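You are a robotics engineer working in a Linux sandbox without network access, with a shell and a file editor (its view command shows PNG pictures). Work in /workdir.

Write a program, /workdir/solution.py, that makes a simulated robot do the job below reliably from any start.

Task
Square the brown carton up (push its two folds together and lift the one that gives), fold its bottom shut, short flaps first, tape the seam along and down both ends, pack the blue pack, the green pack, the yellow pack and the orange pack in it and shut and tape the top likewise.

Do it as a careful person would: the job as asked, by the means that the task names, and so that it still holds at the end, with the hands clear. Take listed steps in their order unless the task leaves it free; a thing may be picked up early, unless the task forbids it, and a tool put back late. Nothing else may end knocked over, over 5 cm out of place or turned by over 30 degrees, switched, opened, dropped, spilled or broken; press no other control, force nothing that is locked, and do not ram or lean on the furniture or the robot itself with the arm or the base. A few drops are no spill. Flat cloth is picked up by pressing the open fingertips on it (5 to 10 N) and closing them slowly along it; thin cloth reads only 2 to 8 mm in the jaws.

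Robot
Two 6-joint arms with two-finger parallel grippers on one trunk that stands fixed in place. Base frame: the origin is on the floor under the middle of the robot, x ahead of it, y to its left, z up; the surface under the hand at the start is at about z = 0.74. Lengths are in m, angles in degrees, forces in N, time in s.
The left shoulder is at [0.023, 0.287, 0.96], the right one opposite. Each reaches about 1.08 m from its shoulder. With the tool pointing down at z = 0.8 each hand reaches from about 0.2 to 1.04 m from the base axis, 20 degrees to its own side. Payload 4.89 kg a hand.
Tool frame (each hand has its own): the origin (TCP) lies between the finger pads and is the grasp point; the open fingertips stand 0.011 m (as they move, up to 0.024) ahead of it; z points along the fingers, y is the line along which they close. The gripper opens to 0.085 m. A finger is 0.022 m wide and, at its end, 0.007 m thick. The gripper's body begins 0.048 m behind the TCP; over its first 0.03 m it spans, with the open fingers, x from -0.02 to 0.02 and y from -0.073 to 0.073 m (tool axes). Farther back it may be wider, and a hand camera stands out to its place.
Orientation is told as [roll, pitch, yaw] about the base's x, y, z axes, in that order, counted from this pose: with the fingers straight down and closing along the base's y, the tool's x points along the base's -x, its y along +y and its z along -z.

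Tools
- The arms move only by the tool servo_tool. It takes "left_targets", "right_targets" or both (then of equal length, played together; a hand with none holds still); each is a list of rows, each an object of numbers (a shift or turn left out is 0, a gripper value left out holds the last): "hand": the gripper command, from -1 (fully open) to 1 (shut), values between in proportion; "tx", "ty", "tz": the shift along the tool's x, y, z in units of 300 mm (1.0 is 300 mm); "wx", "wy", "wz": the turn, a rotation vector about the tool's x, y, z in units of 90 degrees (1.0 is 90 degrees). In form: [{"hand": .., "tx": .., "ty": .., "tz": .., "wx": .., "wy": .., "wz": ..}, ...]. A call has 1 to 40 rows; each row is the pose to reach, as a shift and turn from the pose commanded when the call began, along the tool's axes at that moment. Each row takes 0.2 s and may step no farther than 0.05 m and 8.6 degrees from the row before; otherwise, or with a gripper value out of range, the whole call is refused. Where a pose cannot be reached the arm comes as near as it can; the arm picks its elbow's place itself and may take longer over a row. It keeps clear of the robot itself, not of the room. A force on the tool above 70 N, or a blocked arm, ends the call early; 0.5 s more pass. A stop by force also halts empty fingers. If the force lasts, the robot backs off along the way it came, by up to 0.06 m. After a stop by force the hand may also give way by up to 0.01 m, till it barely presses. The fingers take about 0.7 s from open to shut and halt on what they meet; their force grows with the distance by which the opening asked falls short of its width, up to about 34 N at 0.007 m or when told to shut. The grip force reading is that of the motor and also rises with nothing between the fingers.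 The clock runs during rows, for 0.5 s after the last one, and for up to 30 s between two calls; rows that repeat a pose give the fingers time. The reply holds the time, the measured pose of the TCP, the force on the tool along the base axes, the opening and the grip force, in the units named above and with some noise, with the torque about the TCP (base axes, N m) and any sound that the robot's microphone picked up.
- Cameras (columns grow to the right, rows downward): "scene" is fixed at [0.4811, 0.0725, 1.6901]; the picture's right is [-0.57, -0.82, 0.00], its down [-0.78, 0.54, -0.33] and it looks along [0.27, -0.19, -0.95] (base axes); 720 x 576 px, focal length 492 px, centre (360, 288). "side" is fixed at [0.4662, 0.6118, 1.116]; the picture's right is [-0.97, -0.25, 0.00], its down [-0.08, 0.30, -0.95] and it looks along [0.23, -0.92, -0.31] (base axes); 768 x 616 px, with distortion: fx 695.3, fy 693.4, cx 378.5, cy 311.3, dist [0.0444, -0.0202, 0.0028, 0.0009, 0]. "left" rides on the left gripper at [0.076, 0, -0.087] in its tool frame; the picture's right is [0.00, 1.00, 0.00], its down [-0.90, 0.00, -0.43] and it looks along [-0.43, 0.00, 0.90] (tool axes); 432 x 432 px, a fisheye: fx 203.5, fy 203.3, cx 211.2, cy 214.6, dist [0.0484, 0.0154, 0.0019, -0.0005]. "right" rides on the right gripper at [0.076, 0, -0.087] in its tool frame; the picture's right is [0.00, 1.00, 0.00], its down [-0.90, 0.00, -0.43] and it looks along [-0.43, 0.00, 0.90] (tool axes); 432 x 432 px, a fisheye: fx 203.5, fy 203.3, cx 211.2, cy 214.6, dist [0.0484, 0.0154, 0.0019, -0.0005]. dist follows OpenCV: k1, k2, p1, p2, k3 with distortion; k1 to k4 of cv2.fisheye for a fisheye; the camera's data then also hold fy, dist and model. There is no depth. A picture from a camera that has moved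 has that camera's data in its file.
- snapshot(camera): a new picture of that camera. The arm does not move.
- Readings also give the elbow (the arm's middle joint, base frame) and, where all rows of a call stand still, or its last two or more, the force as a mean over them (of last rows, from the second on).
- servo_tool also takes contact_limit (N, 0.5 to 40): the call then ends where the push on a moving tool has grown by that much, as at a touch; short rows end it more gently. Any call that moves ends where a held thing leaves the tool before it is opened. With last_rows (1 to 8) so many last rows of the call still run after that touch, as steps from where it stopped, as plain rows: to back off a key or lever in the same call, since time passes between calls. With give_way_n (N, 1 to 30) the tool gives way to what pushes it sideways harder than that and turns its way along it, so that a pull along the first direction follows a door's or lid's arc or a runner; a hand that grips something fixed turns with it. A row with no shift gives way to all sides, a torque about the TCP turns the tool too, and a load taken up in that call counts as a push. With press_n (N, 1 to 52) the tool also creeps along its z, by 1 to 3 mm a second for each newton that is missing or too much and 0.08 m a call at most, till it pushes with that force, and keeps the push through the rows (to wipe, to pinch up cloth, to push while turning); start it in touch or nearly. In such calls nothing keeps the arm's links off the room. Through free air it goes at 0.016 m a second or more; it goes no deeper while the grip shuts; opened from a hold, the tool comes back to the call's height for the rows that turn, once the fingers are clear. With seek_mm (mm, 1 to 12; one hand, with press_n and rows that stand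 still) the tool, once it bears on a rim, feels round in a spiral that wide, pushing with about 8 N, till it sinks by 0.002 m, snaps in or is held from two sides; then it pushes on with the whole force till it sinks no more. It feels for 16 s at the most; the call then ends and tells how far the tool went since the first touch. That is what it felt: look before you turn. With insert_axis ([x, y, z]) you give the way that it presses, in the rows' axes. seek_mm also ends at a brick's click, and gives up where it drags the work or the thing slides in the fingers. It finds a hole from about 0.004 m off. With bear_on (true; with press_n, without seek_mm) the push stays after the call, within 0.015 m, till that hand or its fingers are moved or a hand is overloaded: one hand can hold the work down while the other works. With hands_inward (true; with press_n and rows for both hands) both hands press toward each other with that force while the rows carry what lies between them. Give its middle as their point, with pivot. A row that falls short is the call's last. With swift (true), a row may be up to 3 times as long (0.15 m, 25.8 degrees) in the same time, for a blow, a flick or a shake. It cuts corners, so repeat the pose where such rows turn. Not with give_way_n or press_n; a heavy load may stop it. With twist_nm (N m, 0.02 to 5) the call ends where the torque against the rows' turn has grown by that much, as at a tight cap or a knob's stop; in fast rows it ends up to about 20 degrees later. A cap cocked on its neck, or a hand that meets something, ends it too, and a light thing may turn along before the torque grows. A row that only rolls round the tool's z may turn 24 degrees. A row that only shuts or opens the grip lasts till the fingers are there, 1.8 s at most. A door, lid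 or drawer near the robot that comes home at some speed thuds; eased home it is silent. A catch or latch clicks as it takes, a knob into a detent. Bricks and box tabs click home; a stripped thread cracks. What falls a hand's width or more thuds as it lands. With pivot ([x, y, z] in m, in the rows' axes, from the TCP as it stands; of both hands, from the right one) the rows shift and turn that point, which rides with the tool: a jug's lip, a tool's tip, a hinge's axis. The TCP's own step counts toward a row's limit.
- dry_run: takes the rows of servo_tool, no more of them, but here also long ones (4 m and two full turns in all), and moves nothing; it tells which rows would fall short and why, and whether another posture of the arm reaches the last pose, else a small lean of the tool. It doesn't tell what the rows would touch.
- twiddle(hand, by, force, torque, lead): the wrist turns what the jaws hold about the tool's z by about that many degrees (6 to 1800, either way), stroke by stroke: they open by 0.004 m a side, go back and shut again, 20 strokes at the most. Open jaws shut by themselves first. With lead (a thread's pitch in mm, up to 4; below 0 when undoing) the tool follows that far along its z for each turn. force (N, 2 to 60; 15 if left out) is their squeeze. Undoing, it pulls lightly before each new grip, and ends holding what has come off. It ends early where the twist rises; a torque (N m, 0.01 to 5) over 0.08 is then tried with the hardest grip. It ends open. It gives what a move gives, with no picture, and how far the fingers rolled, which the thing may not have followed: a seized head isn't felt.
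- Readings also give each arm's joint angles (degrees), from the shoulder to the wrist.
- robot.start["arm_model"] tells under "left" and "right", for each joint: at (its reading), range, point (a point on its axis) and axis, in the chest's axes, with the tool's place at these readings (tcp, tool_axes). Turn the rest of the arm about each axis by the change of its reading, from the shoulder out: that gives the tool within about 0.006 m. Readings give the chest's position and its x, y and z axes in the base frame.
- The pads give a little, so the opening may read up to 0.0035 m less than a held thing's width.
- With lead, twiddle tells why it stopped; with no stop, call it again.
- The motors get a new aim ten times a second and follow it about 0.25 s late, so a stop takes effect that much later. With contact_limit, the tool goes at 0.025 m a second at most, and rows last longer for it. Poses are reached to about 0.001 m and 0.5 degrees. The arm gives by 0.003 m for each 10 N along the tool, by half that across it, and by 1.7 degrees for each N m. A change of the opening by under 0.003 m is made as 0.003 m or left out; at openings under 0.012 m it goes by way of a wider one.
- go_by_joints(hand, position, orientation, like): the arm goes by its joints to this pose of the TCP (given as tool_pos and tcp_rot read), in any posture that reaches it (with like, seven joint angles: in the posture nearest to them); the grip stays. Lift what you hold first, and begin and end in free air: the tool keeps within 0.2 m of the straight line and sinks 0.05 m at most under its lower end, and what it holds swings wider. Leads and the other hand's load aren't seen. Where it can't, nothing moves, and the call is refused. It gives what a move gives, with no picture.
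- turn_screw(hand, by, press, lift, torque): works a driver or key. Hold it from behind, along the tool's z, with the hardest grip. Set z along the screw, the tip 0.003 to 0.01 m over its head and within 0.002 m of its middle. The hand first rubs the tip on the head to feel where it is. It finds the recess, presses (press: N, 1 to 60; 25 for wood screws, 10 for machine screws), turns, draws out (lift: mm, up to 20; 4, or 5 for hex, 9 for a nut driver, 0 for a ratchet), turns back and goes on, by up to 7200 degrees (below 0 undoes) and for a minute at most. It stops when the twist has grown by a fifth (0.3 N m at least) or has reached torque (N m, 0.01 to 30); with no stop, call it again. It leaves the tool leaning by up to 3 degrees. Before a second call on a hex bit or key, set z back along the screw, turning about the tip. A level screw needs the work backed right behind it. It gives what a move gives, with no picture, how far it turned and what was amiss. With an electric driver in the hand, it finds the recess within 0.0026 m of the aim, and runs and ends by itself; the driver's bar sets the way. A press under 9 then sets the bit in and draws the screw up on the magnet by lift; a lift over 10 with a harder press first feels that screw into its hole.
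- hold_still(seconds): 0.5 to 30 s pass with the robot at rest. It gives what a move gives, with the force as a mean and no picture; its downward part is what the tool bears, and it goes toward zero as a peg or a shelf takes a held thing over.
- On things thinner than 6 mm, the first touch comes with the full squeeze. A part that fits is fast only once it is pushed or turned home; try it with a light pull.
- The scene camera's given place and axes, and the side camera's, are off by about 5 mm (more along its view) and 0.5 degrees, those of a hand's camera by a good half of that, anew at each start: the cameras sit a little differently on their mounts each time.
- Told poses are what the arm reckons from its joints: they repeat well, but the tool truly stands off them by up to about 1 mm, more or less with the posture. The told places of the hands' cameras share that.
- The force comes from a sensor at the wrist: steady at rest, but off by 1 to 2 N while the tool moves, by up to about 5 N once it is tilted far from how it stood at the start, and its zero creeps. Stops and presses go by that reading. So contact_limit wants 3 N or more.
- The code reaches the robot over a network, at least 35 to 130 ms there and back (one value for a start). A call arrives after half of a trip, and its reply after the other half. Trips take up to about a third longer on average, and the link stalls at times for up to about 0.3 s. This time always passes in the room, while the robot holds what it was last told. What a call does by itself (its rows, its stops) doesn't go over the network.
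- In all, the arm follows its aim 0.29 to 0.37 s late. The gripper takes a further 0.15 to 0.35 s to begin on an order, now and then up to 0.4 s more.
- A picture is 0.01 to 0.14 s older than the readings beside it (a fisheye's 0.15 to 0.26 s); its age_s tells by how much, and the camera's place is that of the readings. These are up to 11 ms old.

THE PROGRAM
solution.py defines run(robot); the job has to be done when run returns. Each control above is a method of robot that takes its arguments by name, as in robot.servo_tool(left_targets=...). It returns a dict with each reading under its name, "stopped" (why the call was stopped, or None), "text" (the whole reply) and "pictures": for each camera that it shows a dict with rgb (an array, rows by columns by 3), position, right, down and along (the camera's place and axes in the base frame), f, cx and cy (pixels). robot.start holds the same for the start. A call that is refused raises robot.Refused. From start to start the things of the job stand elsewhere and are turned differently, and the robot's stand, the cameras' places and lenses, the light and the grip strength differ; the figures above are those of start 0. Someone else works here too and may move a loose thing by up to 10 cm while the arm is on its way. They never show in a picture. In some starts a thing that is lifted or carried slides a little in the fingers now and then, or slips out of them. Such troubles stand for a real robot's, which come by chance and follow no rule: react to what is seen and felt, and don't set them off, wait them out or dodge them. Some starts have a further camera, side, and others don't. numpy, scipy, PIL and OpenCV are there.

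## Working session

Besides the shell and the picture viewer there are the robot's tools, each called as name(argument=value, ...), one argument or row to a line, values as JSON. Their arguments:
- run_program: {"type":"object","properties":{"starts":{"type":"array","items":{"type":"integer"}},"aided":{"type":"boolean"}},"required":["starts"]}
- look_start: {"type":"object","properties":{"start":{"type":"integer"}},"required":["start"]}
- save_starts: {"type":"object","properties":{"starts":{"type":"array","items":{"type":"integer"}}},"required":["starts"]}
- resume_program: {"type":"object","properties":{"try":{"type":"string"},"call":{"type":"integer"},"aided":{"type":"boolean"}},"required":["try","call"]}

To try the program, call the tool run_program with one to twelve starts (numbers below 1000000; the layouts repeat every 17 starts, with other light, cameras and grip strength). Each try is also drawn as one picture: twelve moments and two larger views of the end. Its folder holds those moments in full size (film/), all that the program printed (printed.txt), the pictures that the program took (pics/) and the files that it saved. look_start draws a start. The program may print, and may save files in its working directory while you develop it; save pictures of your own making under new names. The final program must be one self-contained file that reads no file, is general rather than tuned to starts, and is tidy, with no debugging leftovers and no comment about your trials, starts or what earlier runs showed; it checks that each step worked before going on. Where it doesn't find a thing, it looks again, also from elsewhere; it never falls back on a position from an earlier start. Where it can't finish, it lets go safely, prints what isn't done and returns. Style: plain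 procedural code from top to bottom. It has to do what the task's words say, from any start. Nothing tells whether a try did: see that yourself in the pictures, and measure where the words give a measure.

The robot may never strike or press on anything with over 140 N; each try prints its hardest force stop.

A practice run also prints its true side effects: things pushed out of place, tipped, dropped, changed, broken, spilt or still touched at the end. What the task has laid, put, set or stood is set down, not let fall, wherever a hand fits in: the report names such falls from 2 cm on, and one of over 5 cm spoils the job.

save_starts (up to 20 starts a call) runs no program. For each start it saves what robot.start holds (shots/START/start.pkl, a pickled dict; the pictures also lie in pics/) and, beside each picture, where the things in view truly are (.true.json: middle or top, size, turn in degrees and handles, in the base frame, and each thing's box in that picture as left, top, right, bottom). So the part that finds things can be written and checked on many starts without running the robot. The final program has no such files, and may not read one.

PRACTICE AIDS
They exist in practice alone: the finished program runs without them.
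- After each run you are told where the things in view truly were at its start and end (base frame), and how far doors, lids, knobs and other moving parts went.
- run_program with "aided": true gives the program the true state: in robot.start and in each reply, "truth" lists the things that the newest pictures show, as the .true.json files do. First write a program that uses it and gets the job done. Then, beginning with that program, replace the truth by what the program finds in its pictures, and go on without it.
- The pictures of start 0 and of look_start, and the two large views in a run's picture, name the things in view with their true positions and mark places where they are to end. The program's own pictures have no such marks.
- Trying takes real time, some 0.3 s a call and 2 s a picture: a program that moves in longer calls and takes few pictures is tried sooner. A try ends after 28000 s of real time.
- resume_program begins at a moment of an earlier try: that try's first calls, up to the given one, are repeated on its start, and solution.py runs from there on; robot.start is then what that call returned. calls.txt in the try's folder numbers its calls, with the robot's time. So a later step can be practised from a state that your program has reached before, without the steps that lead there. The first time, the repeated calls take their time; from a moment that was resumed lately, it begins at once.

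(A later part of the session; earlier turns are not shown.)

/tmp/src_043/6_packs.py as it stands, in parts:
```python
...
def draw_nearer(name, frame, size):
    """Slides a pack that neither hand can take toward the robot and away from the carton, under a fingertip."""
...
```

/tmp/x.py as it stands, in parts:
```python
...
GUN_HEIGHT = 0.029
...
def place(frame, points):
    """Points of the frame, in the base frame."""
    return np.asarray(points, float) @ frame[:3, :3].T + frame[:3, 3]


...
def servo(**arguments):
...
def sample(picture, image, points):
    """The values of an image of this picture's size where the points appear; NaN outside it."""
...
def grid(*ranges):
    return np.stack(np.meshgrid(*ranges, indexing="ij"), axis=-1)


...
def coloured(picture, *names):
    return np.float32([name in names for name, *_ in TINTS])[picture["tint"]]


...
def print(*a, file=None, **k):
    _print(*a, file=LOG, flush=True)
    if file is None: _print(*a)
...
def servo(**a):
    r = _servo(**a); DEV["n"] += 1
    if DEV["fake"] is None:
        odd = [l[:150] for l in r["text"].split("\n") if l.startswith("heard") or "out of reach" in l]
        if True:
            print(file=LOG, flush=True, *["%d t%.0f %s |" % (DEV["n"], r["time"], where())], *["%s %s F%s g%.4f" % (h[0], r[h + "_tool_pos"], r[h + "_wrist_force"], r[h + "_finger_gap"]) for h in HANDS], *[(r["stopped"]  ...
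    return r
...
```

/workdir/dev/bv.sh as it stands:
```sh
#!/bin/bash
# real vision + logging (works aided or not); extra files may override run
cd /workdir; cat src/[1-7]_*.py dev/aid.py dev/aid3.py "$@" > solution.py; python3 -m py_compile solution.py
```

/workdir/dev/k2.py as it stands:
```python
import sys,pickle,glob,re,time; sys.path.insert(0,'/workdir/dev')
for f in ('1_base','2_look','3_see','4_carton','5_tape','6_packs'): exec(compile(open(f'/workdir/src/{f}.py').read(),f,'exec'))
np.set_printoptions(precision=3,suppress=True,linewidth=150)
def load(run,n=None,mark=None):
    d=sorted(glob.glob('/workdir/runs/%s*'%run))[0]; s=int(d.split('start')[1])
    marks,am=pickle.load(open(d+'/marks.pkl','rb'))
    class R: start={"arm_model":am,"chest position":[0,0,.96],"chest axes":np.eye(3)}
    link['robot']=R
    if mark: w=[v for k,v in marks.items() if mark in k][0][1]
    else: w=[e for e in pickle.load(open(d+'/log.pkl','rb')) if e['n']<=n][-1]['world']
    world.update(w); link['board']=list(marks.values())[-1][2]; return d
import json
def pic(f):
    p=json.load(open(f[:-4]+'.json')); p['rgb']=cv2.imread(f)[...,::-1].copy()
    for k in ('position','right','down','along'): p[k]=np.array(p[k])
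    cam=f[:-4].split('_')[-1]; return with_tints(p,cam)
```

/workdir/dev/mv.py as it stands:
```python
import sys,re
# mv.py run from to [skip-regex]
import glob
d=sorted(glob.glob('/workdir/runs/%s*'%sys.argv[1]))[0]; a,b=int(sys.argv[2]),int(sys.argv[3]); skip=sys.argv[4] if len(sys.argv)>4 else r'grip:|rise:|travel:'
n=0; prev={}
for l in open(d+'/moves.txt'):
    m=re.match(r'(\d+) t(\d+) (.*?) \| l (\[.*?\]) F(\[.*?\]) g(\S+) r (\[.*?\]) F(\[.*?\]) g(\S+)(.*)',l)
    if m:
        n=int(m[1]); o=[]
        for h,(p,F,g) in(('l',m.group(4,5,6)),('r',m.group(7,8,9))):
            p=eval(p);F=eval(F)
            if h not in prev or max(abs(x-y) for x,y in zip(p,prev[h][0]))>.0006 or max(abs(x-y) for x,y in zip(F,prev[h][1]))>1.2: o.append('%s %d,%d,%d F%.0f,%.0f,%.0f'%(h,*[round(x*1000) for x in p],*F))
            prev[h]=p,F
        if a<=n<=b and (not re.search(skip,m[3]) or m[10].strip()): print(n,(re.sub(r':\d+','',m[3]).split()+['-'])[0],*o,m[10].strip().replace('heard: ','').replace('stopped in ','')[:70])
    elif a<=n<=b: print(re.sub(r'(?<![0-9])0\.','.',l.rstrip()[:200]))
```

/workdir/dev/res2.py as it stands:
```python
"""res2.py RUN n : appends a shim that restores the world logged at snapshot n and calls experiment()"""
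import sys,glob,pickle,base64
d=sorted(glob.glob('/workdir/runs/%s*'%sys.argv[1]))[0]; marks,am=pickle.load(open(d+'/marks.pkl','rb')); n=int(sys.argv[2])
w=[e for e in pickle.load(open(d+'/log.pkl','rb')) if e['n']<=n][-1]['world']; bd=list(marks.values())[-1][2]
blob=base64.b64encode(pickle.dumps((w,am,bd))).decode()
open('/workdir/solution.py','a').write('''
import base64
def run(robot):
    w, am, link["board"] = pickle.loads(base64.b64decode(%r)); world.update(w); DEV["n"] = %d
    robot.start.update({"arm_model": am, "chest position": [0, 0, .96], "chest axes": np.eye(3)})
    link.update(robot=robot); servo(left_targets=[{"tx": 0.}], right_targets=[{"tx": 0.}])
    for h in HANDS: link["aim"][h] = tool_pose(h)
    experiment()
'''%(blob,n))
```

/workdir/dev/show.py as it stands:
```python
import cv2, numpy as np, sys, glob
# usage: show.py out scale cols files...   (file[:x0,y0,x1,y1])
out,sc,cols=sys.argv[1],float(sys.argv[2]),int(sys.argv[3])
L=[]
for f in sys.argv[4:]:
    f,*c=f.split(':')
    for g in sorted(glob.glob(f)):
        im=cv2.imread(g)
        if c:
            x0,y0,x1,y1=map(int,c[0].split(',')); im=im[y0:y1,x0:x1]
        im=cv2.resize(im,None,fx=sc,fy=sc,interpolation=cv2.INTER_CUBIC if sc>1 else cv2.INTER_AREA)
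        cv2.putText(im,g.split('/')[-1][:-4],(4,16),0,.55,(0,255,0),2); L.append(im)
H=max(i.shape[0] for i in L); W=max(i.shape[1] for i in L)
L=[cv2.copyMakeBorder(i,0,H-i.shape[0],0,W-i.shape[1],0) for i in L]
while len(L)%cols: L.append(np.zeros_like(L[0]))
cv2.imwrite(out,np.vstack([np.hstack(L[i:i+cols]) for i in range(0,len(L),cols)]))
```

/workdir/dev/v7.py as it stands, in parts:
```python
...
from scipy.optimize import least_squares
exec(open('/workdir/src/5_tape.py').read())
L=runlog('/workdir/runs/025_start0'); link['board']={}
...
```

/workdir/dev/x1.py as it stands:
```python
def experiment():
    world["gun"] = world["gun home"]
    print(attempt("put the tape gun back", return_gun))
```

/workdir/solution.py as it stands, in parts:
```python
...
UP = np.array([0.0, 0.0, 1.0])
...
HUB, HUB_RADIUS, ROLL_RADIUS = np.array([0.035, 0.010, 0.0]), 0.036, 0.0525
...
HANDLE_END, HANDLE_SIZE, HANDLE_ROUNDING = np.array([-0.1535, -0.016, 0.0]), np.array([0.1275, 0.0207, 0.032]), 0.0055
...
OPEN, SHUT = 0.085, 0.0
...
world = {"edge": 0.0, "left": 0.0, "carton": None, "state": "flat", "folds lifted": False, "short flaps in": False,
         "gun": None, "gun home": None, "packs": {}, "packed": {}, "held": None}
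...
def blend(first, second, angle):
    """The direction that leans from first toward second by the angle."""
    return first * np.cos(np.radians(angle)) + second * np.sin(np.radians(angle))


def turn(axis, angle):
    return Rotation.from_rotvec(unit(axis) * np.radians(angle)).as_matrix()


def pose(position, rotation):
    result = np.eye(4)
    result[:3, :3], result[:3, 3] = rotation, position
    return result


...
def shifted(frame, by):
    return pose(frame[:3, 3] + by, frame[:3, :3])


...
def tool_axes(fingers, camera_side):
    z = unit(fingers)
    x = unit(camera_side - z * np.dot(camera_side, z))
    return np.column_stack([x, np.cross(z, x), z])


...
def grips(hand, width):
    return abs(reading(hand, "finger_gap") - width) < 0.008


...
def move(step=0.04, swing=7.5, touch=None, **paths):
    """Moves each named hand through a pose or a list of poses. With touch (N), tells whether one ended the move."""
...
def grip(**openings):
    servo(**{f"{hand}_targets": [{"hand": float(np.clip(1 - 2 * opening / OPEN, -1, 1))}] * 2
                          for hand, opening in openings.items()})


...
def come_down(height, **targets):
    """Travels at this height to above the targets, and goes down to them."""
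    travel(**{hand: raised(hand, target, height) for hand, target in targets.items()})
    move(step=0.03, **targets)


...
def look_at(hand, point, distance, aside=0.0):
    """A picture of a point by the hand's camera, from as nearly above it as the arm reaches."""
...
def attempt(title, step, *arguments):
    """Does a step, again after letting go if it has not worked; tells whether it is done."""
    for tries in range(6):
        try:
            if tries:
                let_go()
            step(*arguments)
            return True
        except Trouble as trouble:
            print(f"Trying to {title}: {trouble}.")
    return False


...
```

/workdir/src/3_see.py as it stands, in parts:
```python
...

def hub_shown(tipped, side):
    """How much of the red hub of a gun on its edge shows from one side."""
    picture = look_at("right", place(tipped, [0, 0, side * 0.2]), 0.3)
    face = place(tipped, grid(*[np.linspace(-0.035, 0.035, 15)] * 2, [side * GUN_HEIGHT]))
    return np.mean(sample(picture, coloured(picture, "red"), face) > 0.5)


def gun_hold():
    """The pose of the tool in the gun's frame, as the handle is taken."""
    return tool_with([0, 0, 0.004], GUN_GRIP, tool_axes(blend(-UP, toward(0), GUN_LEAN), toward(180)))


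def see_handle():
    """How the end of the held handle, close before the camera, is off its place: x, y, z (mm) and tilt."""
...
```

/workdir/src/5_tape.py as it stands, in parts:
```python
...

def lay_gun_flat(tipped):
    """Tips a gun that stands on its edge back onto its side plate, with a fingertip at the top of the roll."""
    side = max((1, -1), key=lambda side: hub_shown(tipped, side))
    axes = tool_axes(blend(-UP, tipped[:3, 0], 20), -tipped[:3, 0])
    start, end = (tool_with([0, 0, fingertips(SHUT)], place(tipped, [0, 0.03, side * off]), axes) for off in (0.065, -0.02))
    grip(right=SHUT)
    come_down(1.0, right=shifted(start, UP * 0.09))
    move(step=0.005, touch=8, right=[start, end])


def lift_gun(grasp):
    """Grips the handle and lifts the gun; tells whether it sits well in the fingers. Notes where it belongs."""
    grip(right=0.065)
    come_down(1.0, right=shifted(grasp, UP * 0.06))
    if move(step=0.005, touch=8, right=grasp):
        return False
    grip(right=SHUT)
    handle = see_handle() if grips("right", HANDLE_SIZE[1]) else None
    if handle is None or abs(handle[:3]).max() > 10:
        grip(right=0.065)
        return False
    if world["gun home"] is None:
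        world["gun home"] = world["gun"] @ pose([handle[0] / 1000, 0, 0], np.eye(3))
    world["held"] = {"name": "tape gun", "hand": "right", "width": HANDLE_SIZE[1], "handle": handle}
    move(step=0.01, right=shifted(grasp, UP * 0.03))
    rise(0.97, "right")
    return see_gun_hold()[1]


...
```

resume_program(
  try="043_start15",
  call=163,
  aided=true,
)

```text
start 15: the program ran to its end; ended at 1126 s after 448 calls; force stops 0; side effects: none; picture: runs/044_start15/film.png
truly, at the start (base frame, m): blue pack middle [0.779, 0.026, 0.757], turned 110.0 degrees; brown carton inside top [0.78, -0.182, 0.818], turned -67.0 degrees; green pack middle [0.67, 0.143, 0.755], turned -121.0 degrees; yellow pack middle [0.682, -0.021, 0.753], turned -111.0 degrees; orange pack middle [0.838, 0.146, 0.754], turned 162.0 degrees; brown carton front bottom flap middle [0.739, -0.199, 0.742], turned to 0.0 degrees (shut 90.0, open 0.0); brown carton left bottom flap middle [0.731, -0.169, 0.748], turned to 0.0 degrees (shut 90.0, open 0.0); brown carton back bottom flap middle [0.796, -0.337, 0.751], turned to 0.0 degrees (shut 90.0, open 0.0); brown carton right bottom flap middle [0.812, -0.363, 0.744], turned to -0.0 degrees (shut 90.0, open 0.0); brown carton left wall middle [0.807, -0.138, 0.748], turned to 2.0 degrees (shut 90.0, open 0.0); brown carton back wall middle [0.876, -0.304, 0.751], turned to 178.0 degrees (shut 90.0, open 0.0); brown carton left top flap middle [0.883, -0.106, 0.748], turned to 0.0 degrees (shut 90.0, open 0.0); red tape gun middle [0.83, -0.553, 0.769], turned 21.0 degrees; brown carton front top flap middle [0.898, -0.132, 0.742], turned to 0.0 degrees (shut 90.0, open 0.0); brown carton back top flap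 middle [0.956, -0.271, 0.751], turned to 0.0 degrees (shut 90.0, open 0.0)
truly, at the end (base frame, m): brown carton middle [0.661, -0.275, 0.864], turned -44.0 degrees; blue pack middle [0.779, 0.026, 0.757], turned 110.0 degrees; brown carton inside top [0.715, -0.219, 0.906], turned -44.0 degrees; green pack middle [0.67, 0.143, 0.755], turned -121.0 degrees; yellow pack middle [0.682, -0.021, 0.753], turned -111.0 degrees; orange pack middle [0.838, 0.146, 0.754], turned 162.0 degrees; red tape gun middle [0.956, -0.639, 0.786], turned 7.0 degrees; black cable reel middle [1.131, -0.72, 0.775], turned 0.0 degrees; yellow plug middle [0.862, -0.735, 0.746], turned -90.0 degrees; yellow cable reel middle [1.201, -0.57, 0.775], turned 0.0 degrees; yellow plug middle [0.862, -0.785, 0.746], turned -90.0 degrees; yellow plug middle [0.862, -0.835, 0.746], turned -90.0 degrees; brown carton right wall middle [0.794, -0.296, 0.864], turned to 87.8 degrees (shut 90.0, open 0.0); yellow lead middle [0.738, -0.76, 0.743]; yellow plug middle [0.862, -0.885, 0.746], turned -90.0 degrees; brown carton right bottom flap middle [0.767, -0.268, 0.908], turned to 89.9 degrees (shut 90.0, open 0.0)
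truly, parts that move: brown carton front bottom flap turns from 90 (shut) to 0 (open) degrees: 0 at the start, 0 to 90.3 on the way, 90.2 at the end; brown carton left bottom flap turns from 90 (shut) to 0 (open) degrees: 0 at the start, 0 to 92.7 on the way, 89.9 at the end; brown carton back bottom flap turns from 90 (shut) to 0 (open) degrees: 0 at the start, 0 to 90.4 on the way, 90.2 at the end; brown carton right bottom flap turns from 90 (shut) to 0 (open) degrees: -0 at the start, -0 to 93.1 on the way, 89.9 at the end; brown carton left wall turns from 90 (shut) to 0 (open) degrees: 2 at the start, 2 to 135.1 on the way, 87.8 at the end; brown carton back wall turns from 90 (shut) to 0 (open) degrees: 178 at the start, 45 to 178 on the way, 92.2 at the end; brown carton left top flap turns from 90 (shut) to 0 (open) degrees: 0 at the start, 0 to 0 on the way, 0 at the end; brown carton front top flap turns from 90 (shut) to 0 (open) degrees: 0 at the start, -0.2 to 5.4 on the way, 1.5 at the end
Trying to put the tape gun back: the tape gun cannot be picked up.
Trying to put the tape gun back: the tape gun cannot be picked up.
Trying to put the tape gun back: the tape gun cannot be picked up.
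Trying to put the tape gun back: the tape gun cannot be picked up.
Trying to put the tape gun back: the tape gun cannot be picked up.
Trying to put the tape gun back: the tape gun cannot be picked up.
False
```

```bash
cd /workdir && python3 dev/mv.py 044_start15 163 205 'grip:|bear' | cut -c1-200; python3 - <<'E'
import pickle
L=pickle.load(open('/workdir/runs/044_start15/log.pkl','rb'))
for e in L[:16]:
    t=e['truth'].get('red tape gun')
    print(e['n'],e['where'][:40],t and {k:v for k,v in t.items() if k in('centre','yaw','tilt','handles')})
E
ls runs/044_start15/pics | grep png | head -14 | tr '\n' ' '
```

```text
164 - l 399,450,1098 F-1,-0,-1 r 400,-500,1100 F1,-1,0 
== 164 put the tape gun back
165 travel r 875,-563,982 F0,-1,0 
   >> 166 gun None
167 travel r 895,-599,1010 F0,1,-0 
   >> 168 gun None
   >> 169 gun None
170 travel r 928,-742,1001 F-0,1,0 
172 travel r 827,-424,1003 F0,0,-0 
175 travel r 845,-543,1000 F0,1,-1 
176 come_down r 844,-544,935 F0,1,-1 
177 lay_gun_flat r 888,-616,846 F-0,1,0 
178 rise r 889,-617,1000 F0,0,-1 
179 travel r 894,-597,1010 F1,1,-0 
   >> 180 gun None
181 travel r 920,-654,1011 F0,0,-1 
   >> 182 gun None
183 travel r 903,-816,1000 F0,1,0 
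185 travel r 912,-460,1006 F0,-1,-1 
188 travel r 892,-591,999 F0,1,-1 
189 come_down r 892,-590,934 F0,1,-1 
190 lay_gun_flat r 907,-650,844 F0,2,-1 row 32 (right hand): the force on the tool changed by as much as was a
191 rise r 906,-650,1000 F-0,1,-1 
192 travel r 923,-653,1010 F1,1,-0 
   >> 193 gun None
194 travel r 886,-836,1001 F0,0,-0 
196 travel r 902,-470,1008 F1,-0,-1 
199 travel r 902,-604,1000 F1,1,0 
200 come_down r 903,-604,934 F-0,1,0 
201 lay_gun_flat r 909,-651,844 F0,1,-1 row 30 (right hand): the force on the tool changed by as much as was a
202 rise r 908,-650,1000 F-0,0,0 
203 travel r 927,-669,1011 F0,-0,1 
   >> 204 gun None
205 travel r 892,-836,999 F1,1,-2 
166 snapshot:1551 look_at:443 search:451 {'centre': [0.855, -0.611, 0.786], 'yaw': 33.0, 'tilt': 90, 'handles': [[0.779, -0.66, 0.758]]}
168 snapshot:1551 look_at:443 search:453 {'centre': [0.855, -0.611, 0.786], 'yaw': 33.0, 'tilt': 90, 'handles': [[0.779, -0.66, 0.758]]}
169 snapshot:1551 look_at:443 search:451 {'centre': [0.855, -0.611, 0.786], 'yaw': 33.0, 'tilt': 90, 'handles': [[0.779, -0.66, 0.758]]}
171 snapshot:1551 look_at:443 hub_shown:654 {'centre': [0.855, -0.611, 0.786], 'yaw': 33.0, 'tilt': 90, 'handles': [[0.779, -0.66, 0.758]]}
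173 snapshot:1551 look_at:443 hub_shown:654 {'centre': [0.855, -0.611, 0.786], 'yaw': 33.0, 'tilt': 90, 'handles': [[0.779, -0.66, 0.758]]}
180 snapshot:1551 look_at:443 search:451 {'centre': [0.878, -0.656, 0.786], 'yaw': 14.0, 'tilt': 90, 'handles': [[0.79, -0.679, 0.758]]}
182 snapshot:1551 look_at:443 search:453 {'centre': [0.878, -0.656, 0.786], 'yaw': 14.0, 'tilt': 90, 'handles': [[0.79, -0.679, 0.758]]}
184 snapshot:1551 look_at:443 hub_shown:654 {'centre': [0.878, -0.656, 0.786], 'yaw': 14.0, 'tilt': 90, 'handles': [[0.79, -0.679, 0.758]]}
186 snapshot:1551 look_at:443 hub_shown:654 {'centre': [0.878, -0.656, 0.786], 'yaw': 14.0, 'tilt': 90, 'handles': [[0.79, -0.679, 0.758]]}
193 snapshot:1551 look_at:443 search:451 {'centre': [0.884, -0.671, 0.786], 'yaw': 9.0, 'tilt': 90, 'handles': [[0.794, -0.685, 0.758]]}
195 snapshot:1551 look_at:443 hub_shown:654 {'centre': [0.884, -0.671, 0.786], 'yaw': 9.0, 'tilt': 90, 'handles': [[0.794, -0.685, 0.758]]}
197 snapshot:1551 look_at:443 hub_shown:654 {'centre': [0.884, -0.671, 0.786], 'yaw': 9.0, 'tilt': 90, 'handles': [[0.794, -0.685, 0.758]]}
204 snapshot:1551 look_at:443 search:451 {'centre': [0.886, -0.671, 0.786], 'yaw': 9.0, 'tilt': 90, 'handles': [[0.796, -0.686, 0.758]]}
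206 snapshot:1551 look_at:443 hub_shown:654 {'centre': [0.886, -0.671, 0.786], 'yaw': 9.0, 'tilt': 90, 'handles': [[0.796, -0.686, 0.758]]}
208 snapshot:1551 look_at:443 hub_shown:654 {'centre': [0.886, -0.671, 0.786], 'yaw': 9.0, 'tilt': 90, 'handles': [[0.796, -0.686, 0.758]]}
215 snapshot:1551 look_at:443 search:451 {'centre': [0.888, -0.673, 0.786], 'yaw': 8.0, 'tilt': 90, 'handles': [[0.798, -0.686, 0.758]]}
201_right.png 203_right.png 204_right.png 206_right.png 208_right.png 216_right.png 218_right.png 220_right.png 223_right.png 230_right.png 232_right.png 235_right.png 242_right.png 244_right.png 
```

```bash
cd /workdir && R=runs/044_start15/pics; python3 dev/show.py /tmp/a.png 1.4 2 $R/206_right.png $R/208_right.png
```

```text
(no output)
```

View /tmp/a.png

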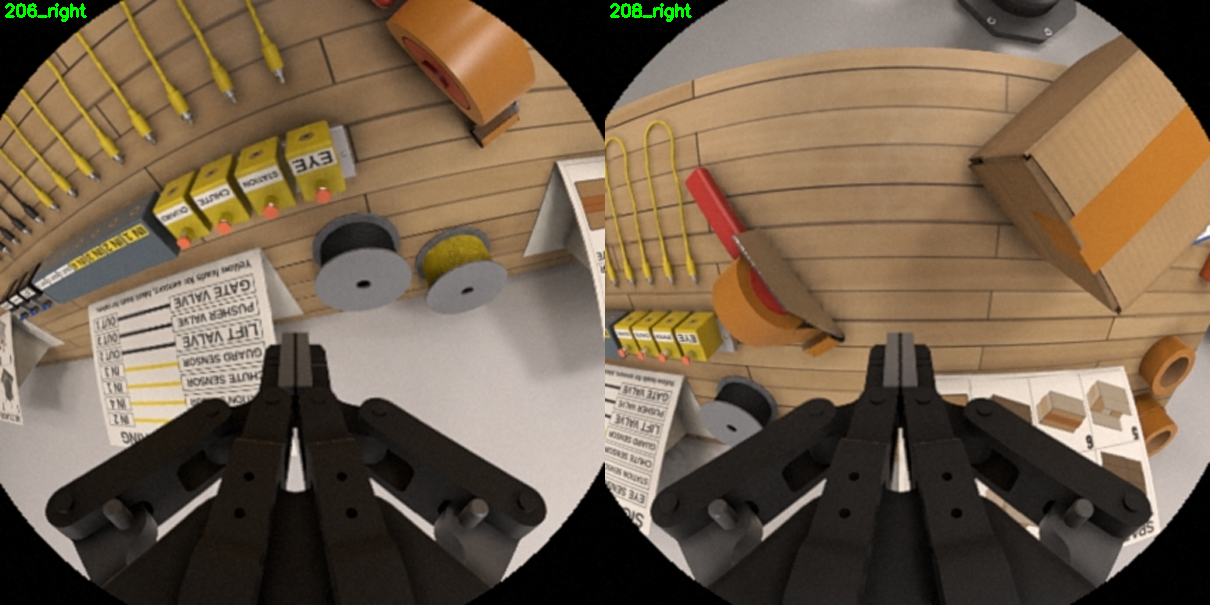

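```bash
cd /workdir && cat > /tmp/t.py <<'E'
exec(open('/workdir/dev/k2.py').read())
d=load('044_start15',194)
L=pickle.load(open(d+'/log.pkl','rb')); P=sorted(glob.glob(d+'/pics/*_right.png'))+sorted(glob.glob(d+'/pics/*_scene.png'))
P=sorted([f for f in P if int(f.split('/')[-1][:3])>190]); print(len(L),len(P))
for e,f in list(zip(L,P))[:40]:
    if 'hub_shown' not in e['where']: continue
    p=pic(f); F=e['world']['gun']; eye=place(np.linalg.inv(F),p['position']); side=np.sign(eye[2])
    pts=place(F, grid(np.linspace(-0.03, 0.03, 13),np.linspace(-0.035, 0.02, 12), [side * GUN_HEIGHT]))
    w=sample(p,p['warmth'],pts); t=sample(p,p['tint'].astype(np.float32),pts)
    print(f[-13:],side,eye,'warm>.2 %.2f'%np.mean(w>.2),'red %.2f'%np.mean(sample(p,coloured(p,'red'),pts)>.5),'wood %.2f'%np.mean(sample(p,coloured(p,'wood'),pts)>.5),'light %.0f'%np.exp(np.nanmedian(sample(p,p['light'],pts))),'nan %.2f'%np.mean(np.isnan(w)))
E
python3 /tmp/t.py
```

```text
129 129
206_right.png 1.0 [-0.108  0.244  0.062] warm>.2 0.51 red 0.00 wood 0.29 light 78 nan 0.00
208_right.png -1.0 [-0.025  0.297 -0.217] warm>.2 0.00 red 0.00 wood 0.99 light 114 nan 0.00
220_right.png 1.0 [-0.134  0.244  0.088] warm>.2 0.29 red 0.00 wood 0.47 light 78 nan 0.00
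223_right.png -1.0 [-0.03   0.299 -0.208] warm>.2 0.00 red 0.00 wood 1.00 light 109 nan 0.00
232_right.png 1.0 [-0.145  0.244  0.102] warm>.2 0.48 red 0.05 wood 0.21 light 81 nan 0.00
235_right.png -1.0 [-0.078  0.287 -0.217] warm>.2 0.00 red 0.00 wood 1.00 light 100 nan 0.00
244_right.png 1.0 [-0.143  0.243  0.098] warm>.2 0.28 red 0.01 wood 0.44 light 70 nan 0.00
246_right.png -1.0 [-0.079  0.289 -0.218] warm>.2 0.00 red 0.00 wood 0.97 light 103 nan 0.00
256_right.png 1.0 [-0.143  0.244  0.101] warm>.2 0.42 red 0.03 wood 0.36 light 74 nan 0.00
258_right.png -1.0 [-0.078  0.287 -0.217] warm>.2 0.00 red 0.00 wood 1.00 light 113 nan 0.00
268_right.png 1.0 [-0.141  0.242  0.096] warm>.2 0.23 red 0.01 wood 0.46 light 67 nan 0.00
270_right.png -1.0 [-0.079  0.289 -0.219] warm>.2 0.00 red 0.01 wood 0.96 light 124 nan 0.00
284_right.png 1.0 [-0.146  0.243  0.101] warm>.2 0.24 red 0.01 wood 0.47 light 83 nan 0.00
287_right.png -1.0 [-0.08   0.289 -0.215] warm>.2 0.00 red 0.00 wood 1.00 light 123 nan 0.00
296_right.png 1.0 [-0.142  0.243  0.097] warm>.2 0.35 red 0.06 wood 0.21 light 86 nan 0.00
298_right.png -1.0 [-0.08   0.287 -0.217] warm>.2 0.00 red 0.00 wood 1.00 light 117 nan 0.00
310_right.png 1.0 [-0.118  0.244  0.07 ] warm>.2 0.87 red 0.05 wood 0.03 light 94 nan 0.00
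312_right.png -1.0 [-0.025  0.297 -0.214] warm>.2 0.00 red 0.00 wood 0.99 light 115 nan 0.00
324_right.png 1.0 [-0.143  0.244  0.1  ] warm>.2 0.24 red 0.06 wood 0.26 light 80 nan 0.00
326_right.png -1.0 [-0.078  0.287 -0.22 ] warm>.2 0.00 red 0.00 wood 0.99 light 110 nan 0.00
338_right.png 1.0 [-0.118  0.245  0.07 ] warm>.2 0.62 red 0.00 wood 0.20 light 91 nan 0.00
340_right.png -1.0 [-0.027  0.297 -0.214] warm>.2 0.00 red 0.00 wood 0.99 light 114 nan 0.00
```

```bash
cd /workdir && python3 - <<'E'
def cut(f,a,b,new):
    p='/workdir/src/'+f; s=open(p).read(); i=s.index(a); j=s.index(b,i); open(p,'w').write(s[:i]+new+s[j:])
cut('3_see.py','def hub_shown','def gun_hold','''def roll_shown(tipped, side):
    """How much of the roll and the hub of a gun on its edge shows from one side; the side plate hides them."""
    picture = look_at("right", place(tipped, [-0.15, 0, side * 0.18]), 0.3)
    face = place(tipped, grid(np.linspace(-0.03, 0.03, 13), np.linspace(-0.035, 0.02, 12), [side * GUN_HEIGHT]))
    return np.mean(sample(picture, picture["warmth"], face) > 0.2)


''')
cut('5_tape.py','def lay_gun_flat','def lift_gun','''def lay_gun_flat(tipped):
    """Takes a gun that stands on its edge by the handle, and tilts it till it settles on its side plate."""
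    side = max((1, -1), key=lambda side: roll_shown(tipped, side))
    along, handle = tipped[:3, 0], place(tipped, [-0.12, 0.031 - ROLL_RADIUS, 0])
    grasp = pose(handle, tool_axes(blend(-UP, along, 15), -along))
    tilted = pose(handle + UP * 0.012, turn(along, -45 * side) @ grasp[:3, :3])
    if not close_on_handle(grasp, HANDLE_SIZE[2]):
        return
    move(step=0.004, swing=3, right=[shifted(grasp, UP * 0.012), tilted])
    grip(right=0.06)
    move(step=0.008, right=shifted(tilted, -tilted[:3, 2] * 0.08))


''')
cut('5_tape.py','def lift_gun','    if world["gun home"] is None:','''def lift_gun(grasp):
    """Lifts the gun and tells whether it sits well in the fingers. Notes where it belongs."""
    if not close_on_handle(grasp, HANDLE_SIZE[1]):
        return False
    handle = see_handle()
    if abs(handle[:3]).max() > 10:
        grip(right=0.065)
        return False
''')
cut('5_tape.py','def lay_gun_flat','def lay_gun_flat','''def close_on_handle(grasp, width):
    """Brings the fingers to the gun's handle and shuts them; opens them again if it is not between them."""
    grip(right=0.065)
    come_down(1.0, right=shifted(grasp, UP * 0.06))
    if move(step=0.005, touch=8, right=grasp):
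        return False
    grip(right=SHUT)
    if grips("right", width):
        return True
    grip(right=0.065)
    return False


''')
E
python3 - <<'E'
import numpy as np
from scipy.spatial.transform import Rotation as R
# tipped frame: x along, y up, z = x cross y ; side=+1 -> hub toward +z, wrist must go toward -z
x=np.array([1.,0,0]); up=np.array([0,0,1.]); z=np.cross(x,up); print(z, R.from_rotvec(x*np.radians(-45)).apply(up))
E
dev/bv.sh dev/x1.py && python3 dev/res2.py 043_start15 165 && sed -i 's/DEV\["n"\] = 165/DEV["n"] = 163/; s/for tries in range(6)/for tries in range(1)/' solution.py
```

```text
[ 0. -1.  0.] [0.         0.70710678 0.70710678]
```

resume_program(
  try="043_start15",
  call=163,
  aided=true,
)

```text
start 15: the program ran to its end; ended at 378 s after 38 calls; force stops 0; side effects: none; picture: runs/045_start15/film.png
truly, at the start (base frame, m): blue pack middle [0.779, 0.026, 0.757], turned 110.0 degrees; brown carton inside top [0.78, -0.182, 0.818], turned -67.0 degrees; green pack middle [0.67, 0.143, 0.755], turned -121.0 degrees; yellow pack middle [0.682, -0.021, 0.753], turned -111.0 degrees; orange pack middle [0.838, 0.146, 0.754], turned 162.0 degrees; brown carton front bottom flap middle [0.739, -0.199, 0.742], turned to 0.0 degrees (shut 90.0, open 0.0); brown carton left bottom flap middle [0.731, -0.169, 0.748], turned to 0.0 degrees (shut 90.0, open 0.0); brown carton back bottom flap middle [0.796, -0.337, 0.751], turned to 0.0 degrees (shut 90.0, open 0.0); brown carton right bottom flap middle [0.812, -0.363, 0.744], turned to -0.0 degrees (shut 90.0, open 0.0); brown carton left wall middle [0.807, -0.138, 0.748], turned to 2.0 degrees (shut 90.0, open 0.0); brown carton back wall middle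 [0.876, -0.304, 0.751], turned to 178.0 degrees (shut 90.0, open 0.0); brown carton left top flap middle [0.883, -0.106, 0.748], turned to 0.0 degrees (shut 90.0, open 0.0); red tape gun middle [0.83, -0.553, 0.769], turned 21.0 degrees; brown carton front top flap middle [0.898, -0.132, 0.742], turned to 0.0 degrees (shut 90.0, open 0.0); brown carton back top flap middle [0.956, -0.271, 0.751], turned to 0.0 degrees (shut 90.0, open 0.0)
truly, at the end (base frame, m): brown carton middle [0.661, -0.275, 0.864], turned -44.0 degrees; blue pack middle [0.779, 0.026, 0.757], turned 110.0 degrees; brown carton inside top [0.715, -0.219, 0.906], turned -44.0 degrees; green pack middle [0.67, 0.143, 0.755], turned -121.0 degrees; yellow pack middle [0.682, -0.021, 0.753], turned -111.0 degrees; orange pack middle [0.838, 0.146, 0.754], turned 162.0 degrees; red tape gun middle [0.832, -0.551, 0.769], turned 21.0 degrees; yellow plug middle [0.862, -0.735, 0.746], turned -90.0 degrees; brown carton right wall middle [0.794, -0.296, 0.864], turned to 87.8 degrees (shut 90.0, open 0.0); brown carton right bottom flap middle [0.767, -0.268, 0.908], turned to 89.9 degrees (shut 90.0, open 0.0); yellow plug middle [0.862, -0.785, 0.746], turned -90.0 degrees; yellow lead middle [0.738, -0.76, 0.743]; brown carton right top flap middle [0.793, -0.296, 0.782], turned to -0.0 degrees (shut 90.0, open 0.0); yellow plug middle [0.862, -0.835, 0.746], turned -90.0 degrees; black cable reel middle [1.131, -0.72, 0.775], turned 0.0 degrees; brown carton front bottom flap middle [0.688, -0.247, 0.912], turned to 90.2 degrees (shut 90.0, open 0.0)
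truly, parts that move: brown carton front bottom flap turns from 90 (shut) to 0 (open) degrees: 0 at the start, 0 to 90.2 on the way, 90.2 at the end; brown carton left bottom flap turns from 90 (shut) to 0 (open) degrees: 0 at the start, 0 to 89.9 on the way, 89.9 at the end; brown carton back bottom flap turns from 90 (shut) to 0 (open) degrees: 0 at the start, 0 to 90.2 on the way, 90.2 at the end; brown carton right bottom flap turns from 90 (shut) to 0 (open) degrees: -0 at the start, -0 to 89.9 on the way, 89.9 at the end; brown carton left wall turns from 90 (shut) to 0 (open) degrees: 2 at the start, 2 to 2 on the way, 2 at the end; brown carton back wall turns from 90 (shut) to 0 (open) degrees: 178 at the start, 178 to 178 on the way, 178 at the end; brown carton left top flap turns from 90 (shut) to 0 (open) degrees: 0 at the start, 0 to 0 on the way, 0 at the end; brown carton front top flap turns from 90 (shut) to 0 (open) degrees: 0 at the start, 0 to 1.5 on the way, 1.5 at the end
True
```

```bash
cd /workdir
dev/bv.sh
```

```text
(no output)
```

run_program(
  starts=[24,33,17,20,23,19],
  aided=true,
)

```text
start 24: the program ran to its end; ended at 1188 s after 529 calls; force stops 0; side effects: none; picture: runs/046_start24/film.png
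truly, at the start (base frame, m): blue pack middle [0.805, 0.122, 0.757], turned 61.0 degrees; brown carton inside top [0.836, -0.193, 0.818], turned -74.0 degrees; green pack middle [0.864, 0.014, 0.755], turned 45.0 degrees; yellow pack middle [0.916, 0.112, 0.753], turned -76.0 degrees; orange pack middle [1.002, 0.0, 0.754], turned -66.0 degrees; brown carton left bottom flap middle [0.789, -0.175, 0.748], turned to 0.0 degrees (shut 90.0, open 0.0); brown carton front bottom flap middle [0.793, -0.205, 0.742], turned to 0.0 degrees (shut 90.0, open 0.0); brown carton back bottom flap middle [0.834, -0.349, 0.751], turned to 0.0 degrees (shut 90.0, open 0.0)
truly, at the end (base frame, m): brown carton middle [0.869, -0.119, 0.79], turned -47.0 degrees; blue pack middle [0.777, -0.14, 0.764], turned 134.0 degrees; brown carton inside top [0.813, -0.172, 0.748], turned -47.0 degrees; green pack middle [0.85, -0.215, 0.762], turned 134.0 degrees; yellow pack middle [0.849, -0.213, 0.79], turned -46.0 degrees; orange pack middle [0.778, -0.14, 0.795], turned 134.0 degrees
truly, parts that move: brown carton left bottom flap turns from 90 (shut) to 0 (open) degrees: 0 at the start, 0 to 93.9 on the way, 89.7 at the end; brown carton front bottom flap turns from 90 (shut) to 0 (open) degrees: 0 at the start, -0.7 to 90.3 on the way, 90 at the end; brown carton back bottom flap turns from 90 (shut) to 0 (open) degrees: 0 at the start, 0 to 90.4 on the way, 90 at the end; brown carton right bottom flap turns from 90 (shut) to 0 (open) degrees: -0 at the start, -0 to 94.7 on the way, 89.7 at the end; brown carton back wall turns from 90 (shut) to 0 (open) degrees: 178 at the start, 45 to 178 on the way, 92.5 at the end; brown carton right wall turns from 90 (shut) to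 0 (open) degrees: 2 at the start, 2 to 135 on the way, 87.5 at the end; brown carton left wall turns from 90 (shut) to 0 (open) degrees: 2 at the start, 2 to 135 on the way, 87.5 at the end; brown carton back top flap turns from 90 (shut) to 0 (open) degrees: 0 at the start, 0 to 90.3 on the way, 90 at the end
The carton is packed, shut and taped.

start 33: the program ran to its end; ended at 971 s after 452 calls; force stops 0; side effects: none; picture: runs/046_start33/film.png
truly, at the start (base frame, m): blue pack middle [0.665, 0.065, 0.757], turned -115.0 degrees; brown carton inside top [0.745, -0.137, 0.818], turned -69.0 degrees; green pack middle [0.795, 0.107, 0.755], turned -18.0 degrees; yellow pack middle [0.938, 0.098, 0.753], turned 48.0 degrees; orange pack middle [0.743, 0.206, 0.754], turned 43.0 degrees; brown carton back bottom flap middle [0.758, -0.293, 0.751], turned to 0.0 degrees (shut 90.0, open 0.0); brown carton right bottom flap middle [0.772, -0.32, 0.744], turned to -0.0 degrees (shut 90.0, open 0.0); brown carton back wall middle [0.838, -0.262, 0.751], turned to 178.0 degrees (shut 90.0, open 0.0); brown carton right wall middle [0.849, -0.29, 0.744], turned to 2.0 degrees (shut 90.0, open 0.0); brown carton front bottom flap middle [0.704, -0.153, 0.742], turned to 0.0 degrees (shut 90.0, open 0.0); brown carton left bottom flap middle [0.697, -0.124, 0.748], turned to 0.0 degrees (shut 90.0, open 0.0); red tape gun middle [0.901, -0.504, 0.769], turned -1.0 degrees; brown carton back top flap middle [0.919, -0.231, 0.751], turned to 0.0 degrees (shut 90.0, open 0.0); brown carton right top flap middle [0.926, -0.26, 0.744], turned to -0.0 degrees (shut 90.0, open 0.0); brown carton left wall middle [0.774, -0.094, 0.748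], turned to 2.0 degrees (shut 90.0, open 0.0)
truly, at the end (base frame, m): brown carton middle [0.768, -0.111, 0.79], turned -46.0 degrees; blue pack middle [0.68, -0.133, 0.764], turned 134.0 degrees; brown carton inside top [0.712, -0.164, 0.748], turned -46.0 degrees; green pack middle [0.748, -0.203, 0.762], turned -46.0 degrees; yellow pack middle [0.748, -0.204, 0.79], turned 134.0 degrees; orange pack middle [0.682, -0.135, 0.795], turned 134.0 degrees
truly, parts that move: brown carton back bottom flap turns from 90 (shut) to 0 (open) degrees: 0 at the start, 0 to 90.4 on the way, 90 at the end; brown carton right bottom flap turns from 90 (shut) to 0 (open) degrees: -0 at the start, -0 to 93 on the way, 89.7 at the end; brown carton back wall turns from 90 (shut) to 0 (open) degrees: 178 at the start, 45 to 178 on the way, 91.9 at the end; brown carton right wall turns from 90 (shut) to 0 (open) degrees: 2 at the start, 2 to 135 on the way, 88.1 at the end; brown carton front bottom flap turns from 90 (shut) to 0 (open) degrees: 0 at the start, 0 to 90.3 on the way, 90 at the end; brown carton left bottom flap turns from 90 (shut) to 0 (open) degrees: 0 at the start, 0 to 93.4 on the way, 89.7 at the end; brown carton back top flap turns from 90 (shut) to 0 (open) degrees: 0 at the start, -1.4 to 90.3 on the way, 89.9 at the end; brown carton right top flap turns from 90 (shut) to 0 (open) degrees: -0 at the start, -0 to 92.5 on the way, 89.7 at the end
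Trying to pack the blue pack: the fingers have come down on the blue pack.
Picking the tape gun up: the tape gun has slipped out of the fingers.
The carton is packed, shut and taped.

start 17: the program ran to its end; ended at 943 s after 435 calls; force stops 0; side effects: none; picture: runs/046_start17/film.png
truly, at the start (base frame, m): blue pack middle [0.623, 0.027, 0.757], turned -38.0 degrees; brown carton inside top [0.741, -0.217, 0.818], turned -101.0 degrees; green pack middle [0.771, -0.018, 0.755], turned 150.0 degrees; yellow pack middle [0.85, 0.106, 0.753], turned -177.0 degrees; orange pack middle [0.859, 0.014, 0.754], turned 99.0 degrees; brown carton back bottom flap middle [0.67, -0.356, 0.751], turned to 0.0 degrees (shut 90.0, open 0.0); brown carton right bottom flap middle [0.668, -0.386, 0.744], turned to -0.0 degrees (shut 90.0, open 0.0); brown carton front bottom flap middle [0.698, -0.208, 0.742], turned to 0.0 degrees (shut 90.0, open 0.0); brown carton left bottom flap middle [0.707, -0.179, 0.748], turned to 0.0 degrees (shut 90.0, open 0.0); brown carton back wall middle [0.755, -0.372, 0.751], turned to 178.0 degrees (shut 90.0, open 0.0); brown carton right wall middle [0.749, -0.401, 0.744], turned to 2.0 degrees (shut 90.0, open 0.0); brown carton left wall middle [0.788, -0.195, 0.748], turned to 2.0 degrees (shut 90.0, open 0.0); brown carton back top flap middle [0.839, -0.388, 0.751], turned to 0.0 degrees (shut 90.0, open 0.0); brown carton right top flap middle [0.83, -0.417, 0.744], turned to -0.0 degrees (shut 90.0, open 0.0); brown carton front top flap middle [0.867, -0.24, 0.742], turned to 0.0 degrees (shut 90.0, open 0.0); brown carton left top flap middle [0.869, -0.21, 0.748], turned to 0.0 degrees (shut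 90.0, open 0.0)
truly, at the end (base frame, m): brown carton middle [0.766, -0.144, 0.79], turned -45.0 degrees; blue pack middle [0.68, -0.165, 0.764], turned 132.0 degrees; brown carton inside top [0.711, -0.198, 0.748], turned -45.0 degrees; green pack middle [0.749, -0.238, 0.762], turned -47.0 degrees; yellow pack middle [0.748, -0.239, 0.79], turned 132.0 degrees; orange pack middle [0.68, -0.164, 0.795], turned 133.0 degrees
truly, parts that move: brown carton back bottom flap turns from 90 (shut) to 0 (open) degrees: 0 at the start, 0 to 90.4 on the way, 90 at the end; brown carton right bottom flap turns from 90 (shut) to 0 (open) degrees: -0 at the start, -0 to 94 on the way, 89.7 at the end; brown carton front bottom flap turns from 90 (shut) to 0 (open) degrees: 0 at the start, 0 to 90.3 on the way, 90 at the end; brown carton left bottom flap turns from 90 (shut) to 0 (open) degrees: 0 at the start, 0 to 93.7 on the way, 89.7 at the end; brown carton back wall turns from 90 (shut) to 0 (open) degrees: 178 at the start, 45 to 178 on the way, 90.4 at the end; brown carton right wall turns from 90 (shut) to 0 (open) degrees: 2 at the start, 2 to 135.1 on the way, 89.6 at the end; brown carton left wall turns from 90 (shut) to 0 (open) degrees: 2 at the start, 2 to 135.1 on the way, 89.6 at the end; brown carton back top flap turns from 90 (shut) to 0 (open) degrees: 0 at the start, -1.5 to 90.3 on the way, 90.1 at the end
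Trying to pack the green pack: the green pack has slipped out of the fingers.
The carton is packed, shut and taped.

start 20: the program ran to its end; ended at 900 s after 424 calls; force stops 0; side effects: none; picture: runs/046_start20/film.png
truly, at the start (base frame, m): brown carton middle [0.714, -0.076, 0.742], turned -88.0 degrees; blue pack middle [0.682, 0.174, 0.757], turned -83.0 degrees; brown carton inside top [0.672, -0.077, 0.818], turned -88.0 degrees; green pack middle [0.806, 0.1, 0.755], turned 136.0 degrees; yellow pack middle [0.885, 0.236, 0.753], turned -180.0 degrees; orange pack middle [0.774, 0.201, 0.754], turned 86.0 degrees; brown carton back bottom flap middle [0.633, -0.229, 0.751], turned to 0.0 degrees (shut 90.0, open 0.0); brown carton right bottom flap middle [0.638, -0.259, 0.744], turned to -0.0 degrees (shut 90.0, open 0.0); brown carton back wall middle [0.72, -0.226, 0.751], turned to 178.0 degrees (shut 90.0, open 0.0); brown carton front bottom flap middle [0.628, -0.079, 0.742], turned to 0.0 degrees (shut 90.0, open 0.0); brown carton left bottom flap middle [0.631, -0.049, 0.748], turned to 0.0 degrees (shut 90.0, open 0.0); brown carton back top flap middle [0.806, -0.222, 0.751], turned to 0.0 degrees (shut 90.0, open 0.0); brown carton left wall middle [0.713, -0.046, 0.748], turned to 2.0 degrees (shut 90.0, open 0.0); brown carton front top flap middle [0.801, -0.073, 0.742], turned to 0.0 degrees (shut 90.0, open 0.0); brown carton left top flap middle [0.796, -0.043, 0.748], turned to 0.0 degrees (shut 90.0, open 0.0); red tape gun middle [0.838, -0.416, 0.769], turned 31.0 degrees
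truly, at the end (base frame, m): brown carton middle [0.777, -0.043, 0.79], turned -45.0 degrees; blue pack middle [0.691, -0.063, 0.764], turned 136.0 degrees; brown carton inside top [0.722, -0.097, 0.748], turned -45.0 degrees; green pack middle [0.765, -0.136, 0.762], turned 136.0 degrees; yellow pack middle [0.768, -0.138, 0.79], turned 136.0 degrees; orange pack middle [0.692, -0.065, 0.795], turned -44.0 degrees
truly, parts that move: brown carton back bottom flap turns from 90 (shut) to 0 (open) degrees: 0 at the start, 0 to 90.4 on the way, 90 at the end; brown carton right bottom flap turns from 90 (shut) to 0 (open) degrees: -0 at the start, -0 to 94.9 on the way, 89.7 at the end; brown carton back wall turns from 90 (shut) to 0 (open) degrees: 178 at the start, 45 to 178 on the way, 92.2 at the end; brown carton front bottom flap turns from 90 (shut) to 0 (open) degrees: 0 at the start, 0 to 90.3 on the way, 90 at the end; brown carton left bottom flap turns from 90 (shut) to 0 (open) degrees: 0 at the start, 0 to 94.3 on the way, 89.7 at the end; brown carton back top flap turns from 90 (shut) to 0 (open) degrees: 0 at the start, -0.3 to 90.3 on the way, 90 at the end; brown carton left wall turns from 90 (shut) to 0 (open) degrees: 2 at the start, 2 to 135.1 on the way, 87.8 at the end; brown carton front top flap turns from 90 (shut) to 0 (open) degrees: 0 at the start, 0 to 90.4 on the way, 90.2 at the end
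The carton is packed, shut and taped.

start 23: the program ran to its end; ended at 907 s after 422 calls; force stops 0; side effects: none; picture: runs/046_start23/film.png
truly, at the start (base frame, m): blue pack middle [0.857, -0.03, 0.757], turned 163.0 degrees; brown carton inside top [0.806, -0.21, 0.818], turned -132.0 degrees; green pack middle [0.805, 0.066, 0.755], turned 44.0 degrees; yellow pack middle [0.918, 0.086, 0.753], turned 163.0 degrees; orange pack middle [0.661, 0.107, 0.754], turned 87.0 degrees; brown carton back bottom flap middle [0.672, -0.291, 0.751], turned to 0.0 degrees (shut 90.0, open 0.0); brown carton right bottom flap middle [0.655, -0.315, 0.744], turned to -0.0 degrees (shut 90.0, open 0.0); brown carton back wall middle [0.736, -0.349, 0.751], turned to 178.0 degrees (shut 90.0, open 0.0); brown carton right wall middle [0.715, -0.371, 0.744], turned to 2.0 degrees (shut 90.0, open 0.0); brown carton front bottom flap middle [0.773, -0.18, 0.742], turned to 0.0 degrees (shut 90.0, open 0.0); brown carton left bottom flap middle [0.796, -0.16, 0.748], turned to 0.0 degrees (shut 90.0, open 0.0)
truly, at the end (base frame, m): brown carton middle [0.766, -0.085, 0.79], turned -47.0 degrees; blue pack middle [0.675, -0.104, 0.764], turned -48.0 degrees; brown carton inside top [0.71, -0.137, 0.748], turned -47.0 degrees; green pack middle [0.743, -0.173, 0.762], turned 133.0 degrees; yellow pack middle [0.743, -0.172, 0.79], turned 133.0 degrees; orange pack middle [0.671, -0.1, 0.795], turned -47.0 degrees
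truly, parts that move: brown carton back bottom flap turns from 90 (shut) to 0 (open) degrees: 0 at the start, 0 to 90.4 on the way, 90 at the end; brown carton right bottom flap turns from 90 (shut) to 0 (open) degrees: -0 at the start, -0 to 94.8 on the way, 89.7 at the end; brown carton back wall turns from 90 (shut) to 0 (open) degrees: 178 at the start, 45 to 178 on the way, 91.1 at the end; brown carton right wall turns from 90 (shut) to 0 (open) degrees: 2 at the start, 2 to 135.1 on the way, 88.9 at the end; brown carton front bottom flap turns from 90 (shut) to 0 (open) degrees: 0 at the start, 0 to 90.3 on the way, 90 at the end; brown carton left bottom flap turns from 90 (shut) to 0 (open) degrees: 0 at the start, 0 to 93.6 on the way, 89.7 at the end; brown carton back top flap turns from 90 (shut) to 0 (open) degrees: 0 at the start, -0.8 to 90.3 on the way, 90 at the end; brown carton right top flap turns from 90 (shut) to 0 (open) degrees: -0 at the start, -0 to 93.9 on the way, 89.9 at the end
The carton is packed, shut and taped.

start 19: the program ran to its end; ended at 886 s after 426 calls; force stops 0; side effects: none; picture: runs/046_start19/film.png
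truly, at the start (base frame, m): blue pack middle [0.656, 0.085, 0.757], turned -68.0 degrees; brown carton inside top [0.789, -0.075, 0.818], turned -109.0 degrees; green pack middle [0.884, 0.115, 0.755], turned -31.0 degrees; yellow pack middle [0.748, 0.169, 0.753], turned 111.0 degrees; orange pack middle [0.655, 0.175, 0.754], turned 11.0 degrees; brown carton back bottom flap middle [0.697, -0.201, 0.751], turned to 0.0 degrees (shut 90.0, open 0.0); brown carton right bottom flap middle [0.691, -0.231, 0.744], turned to -0.0 degrees (shut 90.0, open 0.0); brown carton back wall middle [0.778, -0.23, 0.751], turned to 178.0 degrees (shut 90.0, open 0.0); brown carton right wall middle [0.768, -0.259, 0.744], turned to 2.0 degrees (shut 90.0, open 0.0); brown carton front bottom flap middle [0.747, -0.06, 0.742], turned to 0.0 degrees (shut 90.0, open 0.0); red tape gun middle [0.778, -0.44, 0.769], turned 32.0 degrees; brown carton back top flap middle [0.86, -0.259, 0.751], turned to 0.0 degrees (shut 90.0, open 0.0); brown carton left bottom flap middle [0.761, -0.033, 0.748], turned to 0.0 degrees (shut 90.0, open 0.0); brown carton left wall middle [0.838, -0.06, 0.748], turned to 2.0 degrees (shut 90.0, open 0.0); brown carton front top flap middle [0.91, -0.117, 0.742], turned to 0.0 degrees (shut 90.0, open 0.0); brown carton left top flap middle [0.916, -0.088, 0.748], turned to 0.0 degrees (shut 90.0, open 0.0)
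truly, at the end (base frame, m): brown carton middle [0.764, -0.084, 0.79], turned -46.0 degrees; blue pack middle [0.676, -0.107, 0.764], turned 135.0 degrees; brown carton inside top [0.709, -0.138, 0.748], turned -46.0 degrees; green pack middle [0.75, -0.182, 0.762], turned -45.0 degrees; yellow pack middle [0.746, -0.18, 0.79], turned 135.0 degrees; orange pack middle [0.677, -0.107, 0.795], turned 135.0 degrees
truly, parts that move: brown carton back bottom flap turns from 90 (shut) to 0 (open) degrees: 0 at the start, 0 to 90.4 on the way, 90 at the end; brown carton right bottom flap turns from 90 (shut) to 0 (open) degrees: -0 at the start, -0 to 93 on the way, 89.7 at the end; brown carton back wall turns from 90 (shut) to 0 (open) degrees: 178 at the start, 45 to 178 on the way, 92.3 at the end; brown carton right wall turns from 90 (shut) to 0 (open) degrees: 2 at the start, 2 to 135.1 on the way, 87.7 at the end; brown carton front bottom flap turns from 90 (shut) to 0 (open) degrees: 0 at the start, 0 to 90.3 on the way, 90 at the end; brown carton back top flap turns from 90 (shut) to 0 (open) degrees: 0 at the start, -0.2 to 90.3 on the way, 90 at the end; brown carton left bottom flap turns from 90 (shut) to 0 (open) degrees: 0 at the start, 0 to 92.7 on the way, 89.7 at the end; brown carton left wall turns from 90 (shut) to 0 (open) degrees: 2 at the start, 2 to 135.1 on the way, 87.7 at the end
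The carton is packed, shut and taped.
```

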